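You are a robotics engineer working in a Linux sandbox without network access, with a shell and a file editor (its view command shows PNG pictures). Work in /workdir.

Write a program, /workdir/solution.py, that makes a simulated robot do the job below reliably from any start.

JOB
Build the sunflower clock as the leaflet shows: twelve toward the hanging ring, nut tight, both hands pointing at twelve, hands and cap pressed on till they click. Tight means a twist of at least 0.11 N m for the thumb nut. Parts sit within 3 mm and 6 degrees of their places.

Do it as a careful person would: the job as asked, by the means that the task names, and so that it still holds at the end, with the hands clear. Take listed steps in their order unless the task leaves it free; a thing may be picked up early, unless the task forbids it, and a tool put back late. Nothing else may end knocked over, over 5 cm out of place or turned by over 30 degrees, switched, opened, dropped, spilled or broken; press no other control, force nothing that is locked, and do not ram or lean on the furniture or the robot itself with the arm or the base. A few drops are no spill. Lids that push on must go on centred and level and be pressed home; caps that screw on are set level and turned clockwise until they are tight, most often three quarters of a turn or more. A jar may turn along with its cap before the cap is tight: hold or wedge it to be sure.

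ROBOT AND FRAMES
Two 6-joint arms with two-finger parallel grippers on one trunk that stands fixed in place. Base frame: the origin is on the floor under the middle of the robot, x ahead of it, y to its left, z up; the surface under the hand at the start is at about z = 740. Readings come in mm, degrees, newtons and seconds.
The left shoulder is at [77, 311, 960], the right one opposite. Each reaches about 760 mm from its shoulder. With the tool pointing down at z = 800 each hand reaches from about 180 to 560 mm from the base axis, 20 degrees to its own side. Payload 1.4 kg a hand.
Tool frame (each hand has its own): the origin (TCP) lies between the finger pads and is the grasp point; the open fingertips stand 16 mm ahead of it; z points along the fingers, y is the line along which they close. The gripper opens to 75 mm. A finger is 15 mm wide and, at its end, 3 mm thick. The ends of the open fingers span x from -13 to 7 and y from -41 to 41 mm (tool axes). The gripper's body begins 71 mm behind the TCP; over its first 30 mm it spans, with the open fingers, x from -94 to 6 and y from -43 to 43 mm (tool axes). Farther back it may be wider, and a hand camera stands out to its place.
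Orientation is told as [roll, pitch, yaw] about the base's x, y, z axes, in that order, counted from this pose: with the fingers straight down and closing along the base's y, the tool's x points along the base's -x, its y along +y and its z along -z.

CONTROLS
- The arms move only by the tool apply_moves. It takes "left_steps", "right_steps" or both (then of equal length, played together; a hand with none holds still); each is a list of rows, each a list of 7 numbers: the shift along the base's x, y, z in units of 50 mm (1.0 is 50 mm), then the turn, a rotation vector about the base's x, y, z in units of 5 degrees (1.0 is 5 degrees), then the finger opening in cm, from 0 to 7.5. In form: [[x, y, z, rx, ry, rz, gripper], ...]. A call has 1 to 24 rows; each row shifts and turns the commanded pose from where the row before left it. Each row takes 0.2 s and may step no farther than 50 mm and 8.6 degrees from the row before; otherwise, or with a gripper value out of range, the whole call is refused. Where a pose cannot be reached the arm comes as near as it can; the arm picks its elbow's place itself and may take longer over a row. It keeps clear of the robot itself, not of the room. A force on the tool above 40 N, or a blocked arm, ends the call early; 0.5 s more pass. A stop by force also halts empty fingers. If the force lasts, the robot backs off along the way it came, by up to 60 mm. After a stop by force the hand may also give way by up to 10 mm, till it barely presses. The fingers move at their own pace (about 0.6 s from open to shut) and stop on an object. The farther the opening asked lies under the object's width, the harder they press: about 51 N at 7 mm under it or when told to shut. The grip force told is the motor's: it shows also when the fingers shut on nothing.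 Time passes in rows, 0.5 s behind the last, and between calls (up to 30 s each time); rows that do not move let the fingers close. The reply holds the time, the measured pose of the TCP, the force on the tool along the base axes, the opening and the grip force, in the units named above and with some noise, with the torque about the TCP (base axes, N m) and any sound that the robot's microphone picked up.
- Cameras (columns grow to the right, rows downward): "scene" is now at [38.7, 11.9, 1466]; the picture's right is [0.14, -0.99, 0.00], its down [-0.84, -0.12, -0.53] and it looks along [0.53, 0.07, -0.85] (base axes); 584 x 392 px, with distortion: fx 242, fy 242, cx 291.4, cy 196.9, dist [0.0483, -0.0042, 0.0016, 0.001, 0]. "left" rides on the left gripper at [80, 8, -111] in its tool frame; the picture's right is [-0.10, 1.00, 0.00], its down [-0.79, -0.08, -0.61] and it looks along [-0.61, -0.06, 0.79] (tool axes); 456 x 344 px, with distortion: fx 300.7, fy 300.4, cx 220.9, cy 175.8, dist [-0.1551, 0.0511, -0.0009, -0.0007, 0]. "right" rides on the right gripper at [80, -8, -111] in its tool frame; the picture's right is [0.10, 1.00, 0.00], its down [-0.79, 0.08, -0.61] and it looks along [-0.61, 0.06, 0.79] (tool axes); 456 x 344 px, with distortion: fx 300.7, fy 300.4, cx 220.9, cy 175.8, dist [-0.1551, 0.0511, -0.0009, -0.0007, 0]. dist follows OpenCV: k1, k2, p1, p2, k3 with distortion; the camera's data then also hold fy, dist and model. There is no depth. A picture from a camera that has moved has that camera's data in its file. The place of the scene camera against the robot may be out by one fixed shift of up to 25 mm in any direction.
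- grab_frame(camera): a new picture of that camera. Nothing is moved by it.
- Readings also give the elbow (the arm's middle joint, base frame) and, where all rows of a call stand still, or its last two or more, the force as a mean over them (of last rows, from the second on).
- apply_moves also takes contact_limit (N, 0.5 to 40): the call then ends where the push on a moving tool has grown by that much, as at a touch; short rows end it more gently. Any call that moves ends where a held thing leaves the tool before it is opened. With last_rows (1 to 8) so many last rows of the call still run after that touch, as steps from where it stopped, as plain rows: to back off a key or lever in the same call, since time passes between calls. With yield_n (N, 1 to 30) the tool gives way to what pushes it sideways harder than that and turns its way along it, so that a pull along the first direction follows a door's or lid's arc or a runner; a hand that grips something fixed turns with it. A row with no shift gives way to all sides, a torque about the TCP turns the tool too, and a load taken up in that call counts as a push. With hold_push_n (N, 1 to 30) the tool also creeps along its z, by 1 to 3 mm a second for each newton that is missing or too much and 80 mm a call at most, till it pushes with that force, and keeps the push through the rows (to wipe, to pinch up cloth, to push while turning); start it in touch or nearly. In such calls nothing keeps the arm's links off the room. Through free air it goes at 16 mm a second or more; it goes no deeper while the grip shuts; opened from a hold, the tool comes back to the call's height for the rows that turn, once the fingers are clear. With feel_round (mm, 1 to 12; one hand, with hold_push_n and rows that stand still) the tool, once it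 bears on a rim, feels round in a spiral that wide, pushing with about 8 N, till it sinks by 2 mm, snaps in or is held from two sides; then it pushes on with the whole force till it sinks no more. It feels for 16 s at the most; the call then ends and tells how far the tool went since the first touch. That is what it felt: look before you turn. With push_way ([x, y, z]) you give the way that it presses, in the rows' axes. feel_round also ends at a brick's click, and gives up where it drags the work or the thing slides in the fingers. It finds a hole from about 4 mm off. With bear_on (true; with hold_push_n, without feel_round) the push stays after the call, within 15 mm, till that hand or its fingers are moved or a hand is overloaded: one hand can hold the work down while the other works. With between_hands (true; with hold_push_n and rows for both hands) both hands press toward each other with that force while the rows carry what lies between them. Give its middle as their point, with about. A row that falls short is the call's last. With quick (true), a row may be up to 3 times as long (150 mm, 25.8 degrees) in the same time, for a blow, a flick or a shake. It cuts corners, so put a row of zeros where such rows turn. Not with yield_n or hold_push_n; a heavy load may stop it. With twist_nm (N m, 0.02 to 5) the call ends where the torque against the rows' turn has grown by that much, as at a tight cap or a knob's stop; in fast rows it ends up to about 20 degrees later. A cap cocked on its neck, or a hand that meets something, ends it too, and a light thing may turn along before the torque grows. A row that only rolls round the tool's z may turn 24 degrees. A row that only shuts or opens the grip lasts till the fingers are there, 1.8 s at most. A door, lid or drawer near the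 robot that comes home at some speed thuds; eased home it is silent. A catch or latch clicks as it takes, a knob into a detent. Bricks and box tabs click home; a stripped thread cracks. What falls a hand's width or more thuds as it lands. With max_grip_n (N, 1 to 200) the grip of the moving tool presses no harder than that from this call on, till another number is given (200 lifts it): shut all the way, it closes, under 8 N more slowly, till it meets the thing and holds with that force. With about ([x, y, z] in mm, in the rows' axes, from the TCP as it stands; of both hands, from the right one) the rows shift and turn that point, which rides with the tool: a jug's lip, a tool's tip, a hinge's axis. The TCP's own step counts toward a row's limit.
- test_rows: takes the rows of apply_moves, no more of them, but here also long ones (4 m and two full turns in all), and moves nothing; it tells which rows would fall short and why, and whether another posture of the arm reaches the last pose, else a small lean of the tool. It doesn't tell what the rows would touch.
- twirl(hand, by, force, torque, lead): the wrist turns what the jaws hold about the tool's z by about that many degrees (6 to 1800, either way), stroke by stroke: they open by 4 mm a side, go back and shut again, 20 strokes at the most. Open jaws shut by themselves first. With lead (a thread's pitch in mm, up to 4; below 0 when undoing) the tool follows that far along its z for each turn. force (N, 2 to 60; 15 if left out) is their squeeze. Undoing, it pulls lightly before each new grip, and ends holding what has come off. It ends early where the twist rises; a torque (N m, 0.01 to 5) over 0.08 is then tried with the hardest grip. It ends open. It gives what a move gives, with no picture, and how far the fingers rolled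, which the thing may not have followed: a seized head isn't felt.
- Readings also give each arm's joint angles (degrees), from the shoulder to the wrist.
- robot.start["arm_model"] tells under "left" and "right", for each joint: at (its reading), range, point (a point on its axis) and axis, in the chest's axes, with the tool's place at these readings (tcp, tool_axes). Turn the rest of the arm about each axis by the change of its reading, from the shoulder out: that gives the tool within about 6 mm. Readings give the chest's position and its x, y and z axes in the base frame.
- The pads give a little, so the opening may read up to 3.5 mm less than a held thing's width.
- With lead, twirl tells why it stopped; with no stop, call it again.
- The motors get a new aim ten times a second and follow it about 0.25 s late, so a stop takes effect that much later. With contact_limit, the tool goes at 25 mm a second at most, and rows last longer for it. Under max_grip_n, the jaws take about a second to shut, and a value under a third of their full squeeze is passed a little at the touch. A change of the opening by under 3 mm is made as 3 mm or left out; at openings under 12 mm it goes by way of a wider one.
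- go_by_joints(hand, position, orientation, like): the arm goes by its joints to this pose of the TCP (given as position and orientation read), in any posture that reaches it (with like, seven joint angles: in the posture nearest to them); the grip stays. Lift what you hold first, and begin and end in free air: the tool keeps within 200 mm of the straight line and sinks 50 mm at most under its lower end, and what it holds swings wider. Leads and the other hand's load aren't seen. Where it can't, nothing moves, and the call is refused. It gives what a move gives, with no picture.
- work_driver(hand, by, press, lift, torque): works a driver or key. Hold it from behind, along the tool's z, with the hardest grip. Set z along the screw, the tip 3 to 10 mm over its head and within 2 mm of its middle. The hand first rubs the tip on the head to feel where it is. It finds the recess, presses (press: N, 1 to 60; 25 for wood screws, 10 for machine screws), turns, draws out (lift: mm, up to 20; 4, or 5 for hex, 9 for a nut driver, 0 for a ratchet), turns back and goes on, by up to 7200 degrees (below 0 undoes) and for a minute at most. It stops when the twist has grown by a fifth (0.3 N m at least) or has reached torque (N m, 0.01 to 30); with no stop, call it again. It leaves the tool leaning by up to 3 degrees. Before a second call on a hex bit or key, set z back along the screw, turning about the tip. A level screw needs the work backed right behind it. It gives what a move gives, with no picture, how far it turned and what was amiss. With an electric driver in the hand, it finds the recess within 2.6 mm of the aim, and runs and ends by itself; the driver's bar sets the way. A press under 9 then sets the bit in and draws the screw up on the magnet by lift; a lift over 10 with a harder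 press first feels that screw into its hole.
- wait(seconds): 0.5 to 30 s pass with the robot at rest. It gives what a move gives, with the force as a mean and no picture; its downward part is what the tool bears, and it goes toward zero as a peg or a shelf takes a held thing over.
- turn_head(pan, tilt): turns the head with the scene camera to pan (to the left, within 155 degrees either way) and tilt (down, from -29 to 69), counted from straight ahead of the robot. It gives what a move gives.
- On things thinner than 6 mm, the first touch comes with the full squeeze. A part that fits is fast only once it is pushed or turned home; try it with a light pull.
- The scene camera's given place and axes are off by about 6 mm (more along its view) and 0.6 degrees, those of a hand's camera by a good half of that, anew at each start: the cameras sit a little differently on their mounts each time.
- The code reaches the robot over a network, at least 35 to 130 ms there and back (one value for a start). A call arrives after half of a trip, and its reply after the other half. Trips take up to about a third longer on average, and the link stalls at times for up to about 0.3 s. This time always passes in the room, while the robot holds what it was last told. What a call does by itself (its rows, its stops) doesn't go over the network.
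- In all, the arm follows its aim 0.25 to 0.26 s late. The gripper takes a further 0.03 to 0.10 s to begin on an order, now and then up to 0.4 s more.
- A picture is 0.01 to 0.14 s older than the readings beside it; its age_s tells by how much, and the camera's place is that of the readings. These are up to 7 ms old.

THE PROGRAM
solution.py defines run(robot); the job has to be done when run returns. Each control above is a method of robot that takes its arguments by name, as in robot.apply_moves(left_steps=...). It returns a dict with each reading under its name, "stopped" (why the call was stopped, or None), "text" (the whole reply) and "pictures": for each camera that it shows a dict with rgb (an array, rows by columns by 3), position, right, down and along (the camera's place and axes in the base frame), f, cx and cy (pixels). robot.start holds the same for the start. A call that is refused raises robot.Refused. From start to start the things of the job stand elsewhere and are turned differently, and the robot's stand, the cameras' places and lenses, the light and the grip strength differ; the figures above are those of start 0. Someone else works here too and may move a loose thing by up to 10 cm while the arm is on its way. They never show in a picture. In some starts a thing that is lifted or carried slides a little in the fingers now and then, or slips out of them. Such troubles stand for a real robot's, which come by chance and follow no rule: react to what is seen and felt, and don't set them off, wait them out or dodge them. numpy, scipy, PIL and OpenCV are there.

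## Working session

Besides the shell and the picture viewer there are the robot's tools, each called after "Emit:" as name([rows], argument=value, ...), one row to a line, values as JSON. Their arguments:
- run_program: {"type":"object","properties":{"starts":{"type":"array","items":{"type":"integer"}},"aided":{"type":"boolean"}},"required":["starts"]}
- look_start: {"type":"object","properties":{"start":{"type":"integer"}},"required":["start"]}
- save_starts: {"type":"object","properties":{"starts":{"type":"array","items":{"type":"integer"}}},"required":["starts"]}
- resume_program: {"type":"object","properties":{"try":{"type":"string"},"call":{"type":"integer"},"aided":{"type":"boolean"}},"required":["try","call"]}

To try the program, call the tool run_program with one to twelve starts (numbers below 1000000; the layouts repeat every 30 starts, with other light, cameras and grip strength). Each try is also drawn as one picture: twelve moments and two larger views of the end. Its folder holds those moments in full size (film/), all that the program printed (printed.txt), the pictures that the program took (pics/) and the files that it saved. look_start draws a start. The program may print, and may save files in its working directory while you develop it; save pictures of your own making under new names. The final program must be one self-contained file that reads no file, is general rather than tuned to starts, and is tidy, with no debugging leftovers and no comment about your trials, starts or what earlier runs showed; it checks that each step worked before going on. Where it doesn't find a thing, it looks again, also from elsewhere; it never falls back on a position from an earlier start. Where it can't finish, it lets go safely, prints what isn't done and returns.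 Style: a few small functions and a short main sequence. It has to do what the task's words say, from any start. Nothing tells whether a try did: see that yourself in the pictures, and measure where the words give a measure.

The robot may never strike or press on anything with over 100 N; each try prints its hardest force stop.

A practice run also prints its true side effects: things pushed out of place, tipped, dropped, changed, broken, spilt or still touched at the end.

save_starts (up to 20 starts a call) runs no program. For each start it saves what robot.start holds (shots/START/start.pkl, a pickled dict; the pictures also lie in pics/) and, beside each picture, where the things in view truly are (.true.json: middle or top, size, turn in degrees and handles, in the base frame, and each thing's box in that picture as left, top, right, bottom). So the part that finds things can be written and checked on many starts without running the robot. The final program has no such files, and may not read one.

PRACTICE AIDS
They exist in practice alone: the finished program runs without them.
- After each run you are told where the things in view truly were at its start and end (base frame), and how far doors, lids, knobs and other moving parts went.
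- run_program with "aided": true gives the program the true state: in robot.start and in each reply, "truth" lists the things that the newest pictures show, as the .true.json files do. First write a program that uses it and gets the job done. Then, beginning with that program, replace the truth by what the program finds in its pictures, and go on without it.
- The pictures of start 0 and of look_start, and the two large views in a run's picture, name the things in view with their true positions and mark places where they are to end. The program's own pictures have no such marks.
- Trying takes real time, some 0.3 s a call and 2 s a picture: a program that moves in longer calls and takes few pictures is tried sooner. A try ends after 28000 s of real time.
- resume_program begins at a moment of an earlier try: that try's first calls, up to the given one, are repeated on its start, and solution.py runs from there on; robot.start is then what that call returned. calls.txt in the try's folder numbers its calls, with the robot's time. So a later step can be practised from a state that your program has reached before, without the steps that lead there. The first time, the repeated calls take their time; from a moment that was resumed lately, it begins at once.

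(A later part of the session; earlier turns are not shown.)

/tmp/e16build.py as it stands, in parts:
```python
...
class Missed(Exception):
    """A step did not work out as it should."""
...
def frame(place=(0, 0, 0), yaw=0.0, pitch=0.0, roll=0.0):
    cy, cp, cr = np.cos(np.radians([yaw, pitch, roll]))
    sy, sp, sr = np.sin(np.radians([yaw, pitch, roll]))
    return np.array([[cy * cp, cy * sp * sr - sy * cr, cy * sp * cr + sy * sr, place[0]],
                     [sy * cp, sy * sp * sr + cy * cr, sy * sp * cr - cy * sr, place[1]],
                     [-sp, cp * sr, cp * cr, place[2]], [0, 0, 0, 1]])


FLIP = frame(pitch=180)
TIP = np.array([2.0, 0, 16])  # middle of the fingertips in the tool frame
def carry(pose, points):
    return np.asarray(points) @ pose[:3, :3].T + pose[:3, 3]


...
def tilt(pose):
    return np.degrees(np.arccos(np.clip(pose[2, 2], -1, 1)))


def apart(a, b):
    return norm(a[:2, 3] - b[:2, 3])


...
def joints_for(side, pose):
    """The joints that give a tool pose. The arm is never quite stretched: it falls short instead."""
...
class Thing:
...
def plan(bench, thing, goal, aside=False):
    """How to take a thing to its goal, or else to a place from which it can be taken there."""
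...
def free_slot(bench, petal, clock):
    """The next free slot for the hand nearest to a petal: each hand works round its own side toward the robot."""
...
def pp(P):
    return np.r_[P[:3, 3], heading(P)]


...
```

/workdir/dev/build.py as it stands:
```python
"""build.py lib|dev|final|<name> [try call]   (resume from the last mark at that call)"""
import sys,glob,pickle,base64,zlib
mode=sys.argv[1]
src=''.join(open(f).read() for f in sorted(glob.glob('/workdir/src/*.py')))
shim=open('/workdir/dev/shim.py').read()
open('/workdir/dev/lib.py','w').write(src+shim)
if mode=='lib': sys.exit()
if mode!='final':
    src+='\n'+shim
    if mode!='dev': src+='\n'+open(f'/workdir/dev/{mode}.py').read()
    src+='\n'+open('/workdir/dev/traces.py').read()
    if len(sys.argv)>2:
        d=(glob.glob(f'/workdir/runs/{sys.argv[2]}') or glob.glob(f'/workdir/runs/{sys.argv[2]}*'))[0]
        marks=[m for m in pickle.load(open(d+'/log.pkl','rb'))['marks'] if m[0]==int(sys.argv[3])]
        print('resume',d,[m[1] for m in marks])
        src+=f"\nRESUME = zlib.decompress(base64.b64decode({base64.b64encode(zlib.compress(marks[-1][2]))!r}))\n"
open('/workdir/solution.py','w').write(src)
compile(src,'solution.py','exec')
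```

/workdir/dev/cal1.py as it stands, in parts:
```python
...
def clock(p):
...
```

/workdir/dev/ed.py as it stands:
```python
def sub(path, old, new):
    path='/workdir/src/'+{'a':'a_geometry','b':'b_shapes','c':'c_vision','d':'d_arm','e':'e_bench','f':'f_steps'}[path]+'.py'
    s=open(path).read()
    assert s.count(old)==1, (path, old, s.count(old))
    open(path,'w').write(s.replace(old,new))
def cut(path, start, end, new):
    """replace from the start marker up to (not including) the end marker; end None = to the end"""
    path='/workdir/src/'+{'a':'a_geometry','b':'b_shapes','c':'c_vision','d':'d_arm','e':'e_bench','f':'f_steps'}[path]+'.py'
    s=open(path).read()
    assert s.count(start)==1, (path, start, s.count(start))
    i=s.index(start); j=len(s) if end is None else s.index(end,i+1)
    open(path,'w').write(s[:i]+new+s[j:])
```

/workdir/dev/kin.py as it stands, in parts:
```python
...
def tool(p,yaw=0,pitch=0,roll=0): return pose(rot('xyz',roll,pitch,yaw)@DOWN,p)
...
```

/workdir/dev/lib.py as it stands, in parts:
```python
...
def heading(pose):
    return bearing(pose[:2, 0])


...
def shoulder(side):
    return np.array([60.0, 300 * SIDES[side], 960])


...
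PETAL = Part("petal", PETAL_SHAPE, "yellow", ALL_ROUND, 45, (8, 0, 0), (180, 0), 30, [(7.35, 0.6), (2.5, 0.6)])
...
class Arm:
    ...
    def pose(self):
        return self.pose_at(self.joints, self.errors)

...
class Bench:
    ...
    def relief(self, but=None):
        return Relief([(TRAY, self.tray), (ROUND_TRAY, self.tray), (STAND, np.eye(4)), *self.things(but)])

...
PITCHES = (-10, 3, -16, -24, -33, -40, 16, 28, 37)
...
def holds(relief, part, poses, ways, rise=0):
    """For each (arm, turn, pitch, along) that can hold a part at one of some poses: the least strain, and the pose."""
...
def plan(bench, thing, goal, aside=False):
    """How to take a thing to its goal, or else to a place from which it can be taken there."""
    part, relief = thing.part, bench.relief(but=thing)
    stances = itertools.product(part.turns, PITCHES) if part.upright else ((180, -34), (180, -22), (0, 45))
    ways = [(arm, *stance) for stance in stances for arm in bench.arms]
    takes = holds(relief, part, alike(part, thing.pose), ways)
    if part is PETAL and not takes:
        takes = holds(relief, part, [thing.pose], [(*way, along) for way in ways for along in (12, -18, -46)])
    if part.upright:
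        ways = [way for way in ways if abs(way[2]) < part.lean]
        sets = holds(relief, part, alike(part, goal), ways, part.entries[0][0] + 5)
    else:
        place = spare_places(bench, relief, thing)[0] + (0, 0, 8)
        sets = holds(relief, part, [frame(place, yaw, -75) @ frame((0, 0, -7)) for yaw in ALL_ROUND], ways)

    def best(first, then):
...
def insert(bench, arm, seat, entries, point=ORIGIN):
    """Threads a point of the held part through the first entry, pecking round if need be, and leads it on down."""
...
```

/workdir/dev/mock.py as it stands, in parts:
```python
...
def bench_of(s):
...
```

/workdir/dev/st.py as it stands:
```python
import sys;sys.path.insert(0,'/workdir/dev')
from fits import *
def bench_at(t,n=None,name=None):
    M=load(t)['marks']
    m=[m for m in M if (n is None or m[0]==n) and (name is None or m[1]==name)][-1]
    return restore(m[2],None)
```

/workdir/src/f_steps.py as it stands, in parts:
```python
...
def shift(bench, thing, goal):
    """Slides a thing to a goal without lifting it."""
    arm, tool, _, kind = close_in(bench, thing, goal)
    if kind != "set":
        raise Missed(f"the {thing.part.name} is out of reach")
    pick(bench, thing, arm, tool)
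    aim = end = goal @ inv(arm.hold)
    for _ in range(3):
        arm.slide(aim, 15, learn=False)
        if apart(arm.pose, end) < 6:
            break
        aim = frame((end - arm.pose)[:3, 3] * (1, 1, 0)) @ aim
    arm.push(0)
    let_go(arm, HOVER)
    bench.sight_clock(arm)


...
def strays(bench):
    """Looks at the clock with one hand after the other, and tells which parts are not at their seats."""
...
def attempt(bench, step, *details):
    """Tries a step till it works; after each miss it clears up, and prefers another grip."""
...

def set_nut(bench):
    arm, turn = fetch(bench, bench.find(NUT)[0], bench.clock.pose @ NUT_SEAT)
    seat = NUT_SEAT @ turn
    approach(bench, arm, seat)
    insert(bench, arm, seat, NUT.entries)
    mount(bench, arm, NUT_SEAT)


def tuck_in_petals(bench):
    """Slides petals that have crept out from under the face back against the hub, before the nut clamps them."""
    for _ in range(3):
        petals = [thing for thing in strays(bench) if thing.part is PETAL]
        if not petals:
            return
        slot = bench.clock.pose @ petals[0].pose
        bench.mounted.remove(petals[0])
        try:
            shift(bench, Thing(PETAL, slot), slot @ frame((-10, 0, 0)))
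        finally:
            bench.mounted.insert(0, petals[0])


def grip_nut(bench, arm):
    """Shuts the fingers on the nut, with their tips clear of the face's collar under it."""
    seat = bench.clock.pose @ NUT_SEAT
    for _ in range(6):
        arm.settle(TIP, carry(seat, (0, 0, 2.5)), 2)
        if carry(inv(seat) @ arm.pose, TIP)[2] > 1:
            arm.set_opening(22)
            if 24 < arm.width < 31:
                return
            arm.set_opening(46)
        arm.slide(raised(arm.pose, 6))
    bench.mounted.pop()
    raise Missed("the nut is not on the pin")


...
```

```bash
cd /workdir/dev; cat mock.py | head -70; cat fits.py | head -30; grep -n "def restore" -A25 shim.py | head -40
```

```text
import sys;sys.path.insert(0,'/workdir/dev')
from ts import *
PARTS={'wooden petal':PETAL,'seed face':FACE,'thumb nut':NUT,'end cap':CAP,'hour hand':HOUR,'minute hand':MINUTE}
def bench_of(s):
    class R: start=pickle.load(open(f'/workdir/shots/{s}/start.pkl','rb'))
    b=Bench(R);T=truth(s);seen=[]
    c=[t for t in T if t['name']=='clock back'][0];b.clock.pose=frame((*c['centre'][:2],STAR),c['yaw']+90)@frame((-12,0,0))
    tr=[t for t in T if 'board' in t['name']];b.tray=frame((*tr[0]['centre'][:2],BOARD)) if tr else level(b.clock.pose,BOARD)
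    for t in T:
        if t['name'] in PARTS:
            p=PARTS[t['name']];yaw=t['yaw']+(90 if p in(FACE,HOUR,MINUTE) else 0);h=p.shape.points[:,2].max()
            P=frame(t['centre'],yaw)@frame(({HOUR.name:-15.5,MINUTE.name:-25.5}.get(p.name,0),0,-h/2))
            if t.get('tilt',0)>3:
                r=b.relief();best=None
                for a in range(0,360,15):
                    Q=frame(t['centre'])@frame(yaw=a)@frame(pitch=t['tilt'])@frame(yaw=yaw-a)@frame((0,0,-h/2));m=carry(Q,p.shape.marks[:,:3]);pen=(Relief([(TRAY,b.tray)]).under(m)-m[:,2]).max()
                    if best is None or pen<best[0]: best=pen,Q
                if p is PETAL: P=best[1]
            b.loose.append(Thing(p,P))
    return b
if __name__=='__main__':
  for s in map(int,sys.argv[1:] or range(30)):
    b=bench_of(s);o=[];t0=time.time()
    def do(th,goal,aside=False):
        txt=th.part.name[:3]
        for _ in range(7):
            try: p=plan(b,th,goal,aside)
            except Missed: txt+=f' FAIL{th.pose[:2,3]}';break
            if p.kind=='drag':
                from push_sim import shove
                new=shove(th.part,th.pose,carry(p.tool,TIP),carry(p.target,TIP));new[2,3]=carry(p.target,TIP)[2]
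                txt+=' D';th.pose=new;continue
            txt+=f" {p.arm.side[0]}{tilt(p.tool@FLIP):.0f}"
            if p.kind=='set' and th.part is PETAL: txt+='>%.0f'%(heading(goal)%360)+('o' if (inv(th.pose)@p.tool)[0,0]<0 else 'i')
            th.pose=p.target
            if p.kind=='set' or aside and p.kind=='move': break
        else: txt+=' FAIL'
        o.append(txt)
    W=frame(b.work_spot,heading(b.clock.pose))
    for th in list(b.loose):
        pts=carry(th.pose,th.part.shape.points)[:,:2]
        if norm(pts-W[:2,3],axis=1).min()<(150 if th.pose[0,3]>280 else 250) or min(norm(pts-w,axis=1).min() for w in np.linspace(b.clock.pose[:2,3],W[:2,3],6))<100:
            do(th,W@free_slot(b,th,W) if th.part is PETAL else raised(W,10),True);o[-1]='*'+o[-1]
    do(b.clock,W)
    for th in sorted([t for t in b.loose if t.part is PETAL],key=lambda t:norm(t.pose[:3,3]-shoulder('left')) if t.pose[1,3]>10 else 0):
        S=free_slot(b,th,b.clock.pose)
        do(th,b.clock.pose@S);b.loose.remove(th);th.pose=S;b.mounted.append(th)
    for p,z in((FACE,10),(NUT,28),(HOUR,38.7),(MINUTE,50),(CAP,59)):
        for th in [t for t in b.loose if t.part is p]:
            do(th,raised(b.clock.pose,z+(3 if p is CAP else 0)));b.loose.remove(th);th.pose=frame((0,0,z));b.mounted.append(th)
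    print(s,round(time.time()-t0),'|'.join(o).replace('pet ',''),round(heading(b.clock.pose)),flush=True)
"""fits.py try [n ...|a-b] [shape=NAME] [s=2] [cols=3] [crop=0] : overlay of the last fit(s) in each picture"""
import sys,glob;sys.path.insert(0,'/workdir/dev')
from util import *
import lib
from lib import *
def run_dir(t): return (glob.glob(f'/workdir/runs/{t}') or glob.glob(f'/workdir/runs/{t}*'))[0]
def load(t): return pickle.load(open(run_dir(t)+'/log.pkl','rb'))
_g={}
def pic_file(t,number):
    d=run_dir(t);L=_g.setdefault(t,None) or load(t);_g[t]=L
    ns=[l[0] for l in L['log'] if l[1]=='grab_frame']
    fs=sorted(glob.glob(f'{d}/pics/*.png'),key=lambda f:int(f.split('/')[-1].split('_')[0]))[-len(ns):]
    return fs[ns.index(number)]
def view_of(t,number,pose,things):
    d=run_dir(t);L=_g.setdefault(t,None) or load(t);_g[t]=L
    f=pic_file(t,number);cam=f[:-4].split('_')[-1];p=loadpic(f)
    if cam=='scene' or not L['marks']: g=white_balance(p)
    else: g=[a for a in pickle.loads(L['marks'][-1][2])['arms'] if a['side']==cam][0]['gains']
    return View(p,g,pose,[(eval(s),P) for s,P in things])
if __name__=='__main__':
    t=sys.argv[1];opt=dict(s='2',cols='3',crop='0',shape='',all='');ns=[]
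    for a in sys.argv[2:]:
        if '=' in a: k,v=a.split('=');opt[k]=v
        elif '-' in a: ns+=range(int(a.split('-')[0]),int(a.split('-')[1])+1)
        else: ns.append(int(a))
    F=[f for f in load(t)['fits'] if (not ns or f['n'] in ns) and opt['shape'] in f['shape']]
    if not opt['all']:
        best={}
        for f in F:
            k=f['n'],f['shape']
92:def restore(blob, robot):
93-    d = pickle.loads(blob)
94-    b = Bench.__new__(Bench)
95-    vars(b).update(d["bench"], robot=robot, gone=[], way=None, failed_ways=[])
96-    things = []
97-    for t in d["things"]:
98-        th = Thing(ALL_PARTS[t["part"]], t["pose"])
99-        vars(th).update({k: v for k, v in t.items() if k != "part"})
100-        things.append(th)
101-    b.clock, b.loose, b.mounted = things[0], things[1:1 + d["nloose"]], things[1 + d["nloose"]:]
102-    for t in b.mounted:
103-        t.pose = next((s for s in SLOTS if np.allclose(s, t.pose)), t.pose)
104-    b.arms = []
105-    for a in d["arms"]:
106-        arm = Arm.__new__(Arm)
107-        vars(arm).update(a, robot=robot, picture=None, held=None if a["held"] is None else things[a["held"]])
108-        b.arms.append(arm)
109-    NOW["n"], NOW["t"], NOW["bench"] = d["n"], d["t"], b
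110-    return b
111-
112-
113-def dump():
114-    pickle.dump(dict(log=LOG, fits=FITS, marks=MARKS), open("log.pkl", "wb"))
115-
116-
117-def brief(x):
```

```bash
cd /workdir/dev; python3 build.py lib; cat > far.py <<'E'
import sys;sys.path.insert(0,'/workdir/dev')
from mock import *
import lib
for s in range(30):
    b=bench_of(s)
    for th in [t for t in b.loose if t.part is PETAL and norm(t.pose[:2,3]-shoulder('left')[:2])>590 and t.pose[1,3]>0]:
        rel=b.relief(but=th);out=[]
        for along in (0,5,12,-18,-46):
            ways=[(b.arms[0],turn,p,along) for turn in (0,180) for p in (*PITCHES,-43,-46)]
            H=holds(rel,PETAL,[th.pose],ways)
            out.append(f"{along}:"+','.join(f"{w[1]}/{w[2]}" for w in sorted(H,key=lambda w:H[w][0])[:1]))
            if along==0 and any(w[2]>=-40 for w in H): break
        if len(out)>1: print(s,np.r_[th.pose[:2,3],heading(th.pose)].round(),*out)
E
python3 far.py
```

```text
0 [688. 460.  -3.] 0: 5: 12: -18:0/-40 -46:0/-40
1 [660. 329.  90.] 0: 5: 12: -18: -46:
1 [679. 492.   7.] 0:0/-43 5: 12: -18:0/-40 -46:0/-40
2 [732. 397. -93.] 0: 5: 12: -18: -46:
2 [658. 455.  89.] 0: 5: 12: -18: -46:
3 [687. 330.  99.] 0: 5: 12: -18: -46:
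3 [678. 507.  39.] 0: 5: 12: -18: -46:0/-40
4 [660. 329.  90.] 0: 5: 12: -18: -46:
4 [726. 454.  95.] 0: 5: 12: -18: -46:
5 [660. 329.  90.] 0: 5: 12: -18: -46:
5 [ 668.  482. -120.] 0: 5: 12: -18: -46:
6 [ 712.  305. -162.] 0: 5:180/-40 12:180/-40 -18: -46:
6 [674. 435. -61.] 0: 5: 12: -18: -46:
7 [667. 342.  64.] 0: 5: 12: -18: -46:
7 [ 705.  488. -114.] 0: 5: 12: -18: -46:
8 [713. 365. -13.] 0: 5: 12: -18: -46:0/-40
8 [691. 475.  -9.] 0: 5: 12: -18:0/-43 -46:0/-40
9 [660. 329.  90.] 0: 5: 12: -18: -46:
9 [694. 476. 153.] 0: 5: 12: -18: -46:
10 [660. 329.  90.] 0: 5: 12: -18: -46:
10 [671. 465. 152.] 0: 5: 12: -18: -46:
11 [652. 275.  90.] 0: 5: 12: -18: -46:
11 [689. 400.  81.] 0: 5: 12: -18: -46:
12 [622. 514. -26.] 0:0/-46 5:0/-46 12:0/-46 -18:0/-43 -46:0/-40
12 [726. 506. 103.] 0: 5: 12: -18: -46:
13 [699. 391.   8.] 0: 5: 12: -18:0/-40 -46:0/-40
13 [657. 527. -42.] 0: 5: 12: -18: -46:
14 [711. 429.   0.] 0: 5: 12: -18: -46:0/-40
14 [624. 568.  87.] 0: 5: 12: -18: -46:
14 [715. 545. 141.] 0: 5: 12: -18: -46:
15 [660. 329.  90.] 0: 5: 12: -18: -46:
15 [684. 473.  75.] 0: 5: 12: -18: -46:
16 [660. 229.  90.] 0: 5: 12: -18: -46:
16 [729. 286.  94.] 0: 5: 12: -18: -46:
17 [660. 329.  90.] 0: 5: 12: -18: -46:
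17 [707. 488. -57.] 0: 5: 12: -18: -46:
18 [654. 333.  90.] 0: 5: 12: -18: -46:
18 [675. 510. 163.] 0: 5: 12: -18: -46:
19 [726. 467. -74.] 0: 5: 12: -18: -46:
19 [639. 475. -93.] 0: 5: 12: -18: -46:
19 [669. 331. 133.] 0:180/-43 5:180/-43 12:180/-43 -18: -46:
20 [733. 467.  97.] 0: 5: 12: -18: -46:
20 [660. 454.  90.] 0: 5: 12: -18: -46:
21 [660. 329.  90.] 0: 5: 12: -18: -46:
21 [674. 521. 114.] 0: 5: 12: -18: -46:
22 [683. 494. -26.] 0: 5: 12: -18: -46:
23 [698. 374. -10.] 0: 5: 12: -18:0/-43 -46:0/-40
23 [710. 516.  89.] 0: 5: 12: -18: -46:
24 [678. 436. -15.] 0:0/-43 5: 12: -18:0/-40 -46:0/-40
25 [711. 393. -98.] 0: 5: 12: -18: -46:
25 [671. 517. -78.] 0: 5: 12: -18: -46:
26 [701. 481. -51.] 0: 5: 12: -18: -46:
27 [660. 329.  90.] 0: 5: 12: -18: -46:
27 [680. 491. 139.] 0: 5: 12: -18: -46:
28 [659. 499. -57.] 0: 5: 12: -18: -46:
29 [660. 329.  90.] 0: 5: 12: -18: -46:
29 [727. 498. 158.] 0: 5: 12: -18: -46:
```

```bash
cd /workdir/dev; cp -r ../src /tmp/src046; python3 - <<'E'
from ed import *
sub('e','for along in (12, -18, -46)','for along in (-18, -46)')
E
python3 build.py lib; (python3 mock.py 6 9 10 14 18 19 24 27 29 > /tmp/m1.txt &  python3 mock.py 0 1 2 3 4 5 7 8 12 > /tmp/m2.txt; wait); cat /tmp/m1.txt /tmp/m2.txt | cut -c1-220; cat push_sim.py | head -30
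```

```text
6 3 *cap l10|clo l33|r16 r10>292o|r10>248i|l14 l24>338o|l10 l16>23o|D l10>68o|l16>112i|D l10>158i|D D l10>202o|fac r33|thu l10|hou r16|min r16|cap l10 0
9 4 *r12|*r10|clo l24|r10>292i|r10>248i|l24>338o|l16>23o|D l10>68o|D l16 l10>112i|D l10>158i|D l3>202i|fac r33|thu l10|hou r16|min r16|cap l10 0
10 3 clo l24|r17 r10>292o|r12 r10>248i|l11 l24>338o|l12 l16>23o|D l10>68o|l28 l10>112i|D l10>158i|D l10>202o|fac r33|thu l10|hou r16|min r16|cap l10 0
14 2 *r11|*r10|clo l10|r10>292i|r10>248i|l24>338o|l16>23o|l3>68i|D l10>112i|l40 l10>158i|D l40 l10>202i|fac r33|thu l16|hou r16|min r16|cap l10 0
18 3 *l17|*r10|clo l16|r10>292o|r10>248i|l8 l24>338o|l16>23o|D l10>68o|l28 l10>112i|D l10>158i|D D l10>202o|fac r33|thu l10|hou r16|cap l10 0
19 2 clo l24|r13 r10>292o|r10>246i|l10 l24>336o|l10 l16>22o|l3 l10>66o|D l16 l10>112i|D l10 l10>156i|D l33 l10>202i|fac r24|thu l10|hou r16|cap l10 -1
24 3 *r8|clo l24|r10>292o|r10>248i|l10 l24>338o|l16>23o|D l10>68o|D l10>112i|l33 l10>158i|l40 l10>202i|fac r33|thu l10|hou r16|cap l10 0
27 4 clo l24|r10>292o|r10>248i|l24>338o|l16>23o|D l10>68o|D l10>112i|D l10>158i|D l24 l10>202i|fac r33|thu l10|hou r16|cap l10 0
29 3 *l10|*r10|clo l16|r10>294i|r10>248i|l28 l24>338o|l16>24o|l10>69o|D l10>114i|D l10>158i|D D l10>204i|fac r33|thu l10|hou r16|min r16|cap l10 91
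0 2 *r10|clo l16|r10>292o|r10 r10>248i|l16 l16>338o|l11 l10>23o|l10>68o|D l10 l10>112i|D l10>158i|l40 l10>202i|fac r24|thu l10|hou r16|min r16|cap l10 0
1 4 *l16|*r10|clo l24|l24>292o|r10>248i|l16 l24>338o|l16>23o|D l10>68o|D l10>112i|D l10>158i|l33 l10>202i|fac r33|thu l10|hou r16|min r16|cap l10 0
2 3 *r10|clo l16|r10>292o|r20 r10>246i|l17 l24>336o|l16>22o|l40 l10>66o|D l10 l10>112i|D l10>156i|D l24 l10>202i|fac r40|thu l10|hou r16|min r16|cap l10 -1
3 3 *r28|*r10|clo l24|r10>292o|r10>248i|l24>338o|l10 l16>23o|l10>68o|D l10 l10>112i|D l10 l10>158i|l40 l10>202i|fac r40|thu l10|hou r16|min r16|cap l10 0
4 4 *l37|*r17|*r10|clo l24|r10>292i|r10>248i|l24>338o|l10 l16>23o|D l10>68o|l33 l10>112i|D l10>158i|D l24 l10>202i|fac r33 l10|thu l10|hou r16|cap l10 0
5 3 *r10|*r10|clo l24|r10>292i|l3>248i|l24>338o|l16>23o|D l10>68o|l21 l10>112i|D l10>158i|D l33 l10>202i|fac r33|thu l10|hou r16|cap l10 0
7 3 *r17|*r10|clo l24|r10>292i|r10>248i|l15 l24>338o|l8 l16>23o|l10>68i|D l10 l10>112i|D l10>158i|D l33 l10>202i|fac r33|thu l10|hou r16|min r16|cap l10 0
8 2 *r10|clo l24|r10>292i|l3>248i|l10 l24>338o|l16>23o|D l10>68o|l24>112i|l40 l10>158i|l40 l10>202i|fac r33|thu l10|hou r16|cap l10 0
12 3 *l3|clo l24|r10>292i|r10>248i|l24>338o|l16>23o|D l10>68o|l33 l10>112i|l40 l10>158i|D l40 l10>202i|fac r33|thu l10|hou r16|cap l10 0
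import numpy as np
def shove(part, pose, a, b, mu=0.5):
    """quasi-static point pushing from a to b; returns the new pose"""
    from lib import frame, carry, inv, heading, norm, unit
    from scipy.spatial import ConvexHull
    hulls=[ConvexHull(p[:,:2]).equations for _,p in part.shape.solids]
    rho=part.shape.radius*0.5
    P=frame(pose[:3,3],heading(pose)); way=unit((b-a)[:2])
    for s in np.arange(0,norm((b-a)[:2]),0.5):
        p=carry(inv(P),np.r_[a[:2]+s*way,P[2,3]])[:2]
        d,n=min(((( h[:,:2]@p+h[:,2]).max(),h[(h[:,:2]@p+h[:,2]).argmax(),:2]) for h in hulls),key=lambda x:x[0])
        if d>3: continue
        n=-n; v=(P[:2,:2].T@way)*0.5; r=p+3*n; k=np.array([-r[1],r[0]]); M=np.eye(2)+np.outer(k,k)/rho**2
        if v@n<=0: continue
        f=np.linalg.solve(M,v); t=np.array([-n[1],n[0]])
        if abs(f@t)>mu*(f@n):
            f=n+mu*np.sign(f@t)*t; f=f*(v@n)/max((M@f)@n,.05)
        P=P@frame((*f,0),np.degrees(k@f/rho**2))
    return P
```

```bash
cd /workdir/dev; python3 - <<'E'
from ed import *
sub('f','''    if kind != "set":
        raise Missed(f"the {thing.part.name} is out of reach")''','''    if kind == "drag":
        raise Missed(f"the {thing.part.name} is out of reach")''')
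cut('f','def tuck_in_petals','def grip_nut','''def tuck_in_petals(bench):
    """Slides petals that have crept out from under the face back against the hub, before the nut clamps them."""
    for _ in range(4):
        petals = [thing for thing in strays(bench) if thing.part is PETAL]
        if not petals:
            return
        slot = bench.clock.pose @ petals[-1].pose
        bench.mounted.remove(petals[-1])
        try:
            shift(bench, Thing(PETAL, slot), slot @ frame((-10, 0, 0)))
        finally:
            bench.mounted.insert(0, petals[-1])


''')
sub('f','''        set_nut(bench)
        tuck_in_petals(bench)''','''        set_nut(bench)
        attempt(bench, tuck_in_petals)''')
E
sed -n '/^def tuck_in_petals/,/^def grip_nut/p' ../src/f_steps.py; grep -n "tuck\|MISSED\|INJECT\|inject" ../runs/046_start157/say.txt | cut -c1-160; cat traces.py; sed -n 113,200p shim.py | grep -n "RESUME" -B3 -A22 | head -60
```

```text
def tuck_in_petals(bench):
    """Slides petals that have crept out from under the face back against the hub, before the nut clamps them."""
    for _ in range(4):
        petals = [thing for thing in strays(bench) if thing.part is PETAL]
        if not petals:
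            return
        slot = bench.clock.pose @ petals[-1].pose
        bench.mounted.remove(petals[-1])
        try:
            shift(bench, Thing(PETAL, slot), slot @ frame((-10, 0, 0)))
        finally:
            bench.mounted.insert(0, petals[-1])


def grip_nut(bench, arm):
498:[674 788s]   MISSED in set_face it fell
619:[841 984s] tuck_in_petals 
637:[854 1008s]   MISSED in shift the petal is out of reach

ret = lambda r, pre, *a, **k: say("  ->", brief(r))
for _n in "centre_clock set_petal set_face set_nut tuck_in_petals tighten_nut press_on shift fetch set_down drag approach insert lift free_hand".split():
    trace(None, _n)
trace(None, "close_in", ret, before=False, mark=False)
trace(None, "mount")
trace(None, "is_seated", lambda r, pre, b, arm, th, seat: say("  seated", r, th.part.name, gap(b.clock.pose @ seat, FITS[-1]["pose"]), "share", NOW["share"], true_gap(th, b, seat)), before=False, mark=False)
trace(None, "strays")
trace(None, "stroke", lambda r, pre, b, arm, a, e, h: say("   stroke", e, "tw", arm.twist, "Tz", arm.torque, "lag", arm.aim - arm.joints, "w", arm.width, "F", arm.force, "grip", NOW["reply"].get(arm.side + "_finger_force"), "tip", carry(inv(b.clock.pose) @ arm.pose, TIP), "head", heading(b.clock.pose), [(t["centre"], t["yaw"], t["tilt"]) for t in NOW["truth"] if t["name"] == "thumb nut"]), before=False, mark=False)
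trace(Arm, "push", lambda r, pre, arm, f, *a: say("   push", f, arm.clicked, "z", arm.held and (arm.pose @ arm.hold)[2, 3] - STAR, "lag", arm.aim - arm.joints, "F", arm.force), before=False, mark=False)
trace(Arm, "press", lambda r, pre, arm, f, *a: say("   press", f, arm.clicked, "z", arm.held and (arm.pose @ arm.hold)[2, 3] - STAR, "F", arm.force), before=False, mark=False)
trace(Bench, "read_dial", lambda r, pre, b, arm: say("  dial", r, "clock", pp(b.clock.pose)), before=False, mark=False)
trace(Bench, "gather")
trace(Bench, "find_clock", lambda r, pre, b: say("  found clock", pp(b.clock.pose), true_near(b.clock, b.clock.pose)), before=False, mark=False)
_follow = Arm.follow
def follow_(arm, path, rest=1, learn=True):
    _follow(arm, path, rest, learn)
    if arm.opening == 0 and not arm.held:
        say("   poke tip", carry(arm.pose, TIP), "aimed", carry(arm.pose_at(path[-1], arm.errors), TIP), "F", arm.force)
Arm.follow = follow_
_tighten = tighten_nut
def tighten_nut(b, arm):
    NOW["quiet"] = 1
    try:
        return _tighten(b, arm)
    finally:
        NOW["quiet"] = 0
trace(None, "pick", lambda r, pre, b, th, arm, tool: say("  picked at", carry(inv(th.pose) @ arm.pose, TIP), "w", arm.width, "F", arm.force), before=False, mark=False)
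trace(Bench, "sight_clock", lambda r, pre, b, arm, *a, **k: NOW.get("quiet") or say("  clock", pp(b.clock.pose), "d", gap(pre["clock"], b.clock.pose), "tilt", tilt(b.clock.pose), "share", NOW["share"], true_near(b.clock, b.clock.pose)), before=False, mark=False)
trace(Bench, "learn_errors", lambda r, pre, b, arm, *a, **k: say("  errors", arm.errors, "clock", pp(b.clock.pose), "tilt", tilt(b.clock.pose)), before=False, mark=False)
trace(Bench, "sight", lambda r, pre, b, arm, th: say("  sight", brief(th), NOW["share"]), before=False, mark=False)
_lower = lower
def lower(*a, **k):
    NOW["quiet"] = 1
    try:
        r = _lower(*a, **k)
        say("  lower ->", r)
        return r
    finally:
        NOW["quiet"] = 0
trace(Bench, "sight_hold", lambda r, pre, b, arm, *a, **k: say("  hold", np.r_[arm.hold[:3, 3]], "d", gap(pre["holds"][b.arms.index(arm)], arm.hold), "share", NOW["share"], "at", pp(arm.pose @ arm.hold), "tilt", tilt(arm.pose @ arm.hold), true_near(arm.held, arm.pose @ arm.hold)), before=False, mark=False)
trace(Bench, "locate", lambda r, pre, b, arm, th: say("  located", brief(th), "tilt", tilt(th.pose), true_near(th, th.pose)), before=False, mark=False)
trace(Bench, "survey", lambda r, pre, b, *a, **k: say("survey missing", [p.name for p in LOOSE if b.missing(p)], "tray", pp(b.tray), "clock", pp(b.clock.pose), *[brief(t) for t in b.loose]), before=False, mark=False)
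trace(Arm, "find_fingers", lambda r, pre, arm: say("  mount", gap(arm.told_mount, arm.mount), NOW["share"]), before=False, mark=False)
trace(Arm, "edge", lambda r, pre, arm, point, shift, turn=0: say("     edge", np.array2string(shift, precision=2), turn * 1.0, "z", carry(arm.pose, point)[2] - STAR, "sh", NOW["share"], "lag", arm.aim - arm.joints, "F", arm.force), before=False, mark=False)
_run = run


def run(robot):
    robot = Spy(robot)
    t0 = time.time()
    try:
        if "main" in globals():
            main(restore(RESUME, robot) if RESUME else Bench(robot))
        else:
            if RESUME:
                Bench.__init__ = lambda self, robot: (vars(self).update(vars(restore(RESUME, robot))), NOW.update(bench=self))[0]
                Bench.calibrate = lambda self: None
                for n, done in (("set_petals", FACE), ("set_face", FACE), ("screw_on_nut", HOUR), ("centre_clock", FACE)):
                    globals()[n] = lambda b, f=globals()[n], done=done: b.is_on(done) or f(b)
                Bench.find_clock = lambda b, f=Bench.find_clock: b.is_on(FACE) or f(b)
                globals()["press_on"] = lambda b, part, seat, f=press_on: b.is_on(part) or f(b, part, seat)
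            _run(robot)
    except Exception:
        say(traceback.format_exc())
        print(traceback.format_exc()[-700:])
    finally:
        if NOW["bench"] and NOW["bench"].clock.pose is not None:
            MARKS.append((NOW["n"], "end", state(NOW["bench"])))
        dump()
        print("calls", NOW["n"], "sim", NOW["t"], "real", round(time.time() - t0), "cpu", round(time.process_time()))
```

```bash
cd /workdir/dev; python3 build.py lib; python3 - <<'E'
import sys;sys.path.insert(0,'.')
from st import *
from push_sim import shove as sh
b=bench_at('046_start156',561,'lift')
th=min(b.loose,key=lambda t:apart(t.pose,frame((712,305,0))))
slot=free_slot(b,th,b.clock.pose)
for k in range(4):
    p=plan(b,th,b.clock.pose@slot)
    print(p.kind,pp(th.pose),'tip',carry(p.tool,TIP),'to',carry(p.target,TIP),'lean',tilt(p.tool@FLIP),joints_for('left',p.tool))
    if p.kind!='drag':break
    new=sh(th.part,th.pose,carry(p.tool,TIP),carry(p.target,TIP));new[2,3]=749;th.pose=new
E
```

```text
drag [ 710.2  306.1  749.3 -161. ] tip [748.6 288.8 749. ] to [597.9 375.8 749. ] lean 50.99999999999999 [ -5.7  73.2  60.4  -4.5   3.7 -87. ]
move [601.3 340.3 749.  -66.8] tip [604.5 333.  751. ] to [444.  276.1 765. ] lean 27.999999999999968 [ 16.8  72.4  48.8  55.4 -27.8  97.3]
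```

```bash
cd /workdir/dev; python3 build.py dev 046_start157 841
```

```text
resume /workdir/runs/046_start157 ['tuck_in_petals', 'strays']
```

Emit:
resume_program(try="046_start157", call=841, aided=true)

```text
start 157: the program ran to its end; ended at 1332 s after 243 calls; force stops 0; side effects: none; picture: runs/048_start157/film.png
truly, at the start (base frame, mm): clock back middle [567.0, 105.0, 794.0], turned -90.0 degrees; wooden petal middle [368.0, 286.0, 750.0], turned 102.0 degrees; wooden petal middle [372.0, 478.0, 752.0], turned -173.0 degrees; wooden petal middle [585.0, 329.0, 754.0], turned 90.0 degrees; wooden petal middle [667.0, 342.0, 754.0], turned 64.0 degrees; wooden petal middle [356.0, 1.0, 751.0], turned -167.0 degrees; wooden petal middle [510.0, -119.0, 754.0], turned -90.0 degrees; wooden petal middle [538.0, 486.0, 754.0], turned 179.0 degrees; wooden petal middle [705.0, 488.0, 754.0], turned -114.0 degrees; seed face middle [630.0, -135.0, 758.0], turned -90.0 degrees; thumb nut middle [505.0, 435.0, 753.0], turned -90.0 degrees; hour hand middle [461.0, -230.0, 753.0], turned -90.0 degrees; end cap middle [297.0, 337.0, 746.0], turned 97.0 degrees; sunflower clock parts board middle [555.0, 105.0, 744.0], turned -90.0 degrees
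truly, at the end (base frame, mm): clock back middle [455.0, 46.0, 794.0], turned -88.0 degrees; wooden petal middle [526.0, 14.0, 778.0], turned -20.0 degrees; wooden petal middle [520.0, 82.0, 778.0], turned 25.0 degrees; wooden petal middle [405.0, 126.0, 778.0], turned 115.0 degrees; wooden petal middle [362.0, 75.0, 778.0], turned 159.0 degrees; wooden petal middle [479.0, -32.0, 778.0], turned -65.0 degrees; wooden petal middle [414.0, -34.0, 778.0], turned -110.0 degrees; wooden petal middle [471.0, 125.0, 778.0], turned 71.0 degrees; wooden petal middle [364.0, 9.0, 778.0], turned -155.0 degrees; seed face middle [442.0, 46.0, 792.0], turned -87.0 degrees; thumb nut middle [442.0, 45.0, 814.0], turned 60.0 degrees; hour hand middle [461.0, -230.0, 753.0], turned -90.0 degrees; minute hand middle [581.0, -255.0, 753.0], turned -90.0 degrees; end cap middle [297.0, 337.0, 746.0], turned 97.0 degrees; coffee bean beaker middle [340.0, -650.0, 920.0], turned 90.0 degrees; sponge middle [485.0, -555.0, 896.0]
Missed: the nut is not on the pin.
Missed: the thumb nut was not caught.
Missed: the thumb nut is not where it was.
Missed: the thumb nut was not caught.
Missed: the thumb nut is not where it was.
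Missed: the thumb nut was not caught.
Missed: the thumb nut was not caught.
Missed: the thumb nut is not where it was.
Not done: gave up after 8 tries. On the clock: ['petal', 'petal', 'petal', 'petal', 'petal', 'petal', 'petal', 'petal', 'face'].
calls 1084 sim 1331.8 real 314 cpu 15
```

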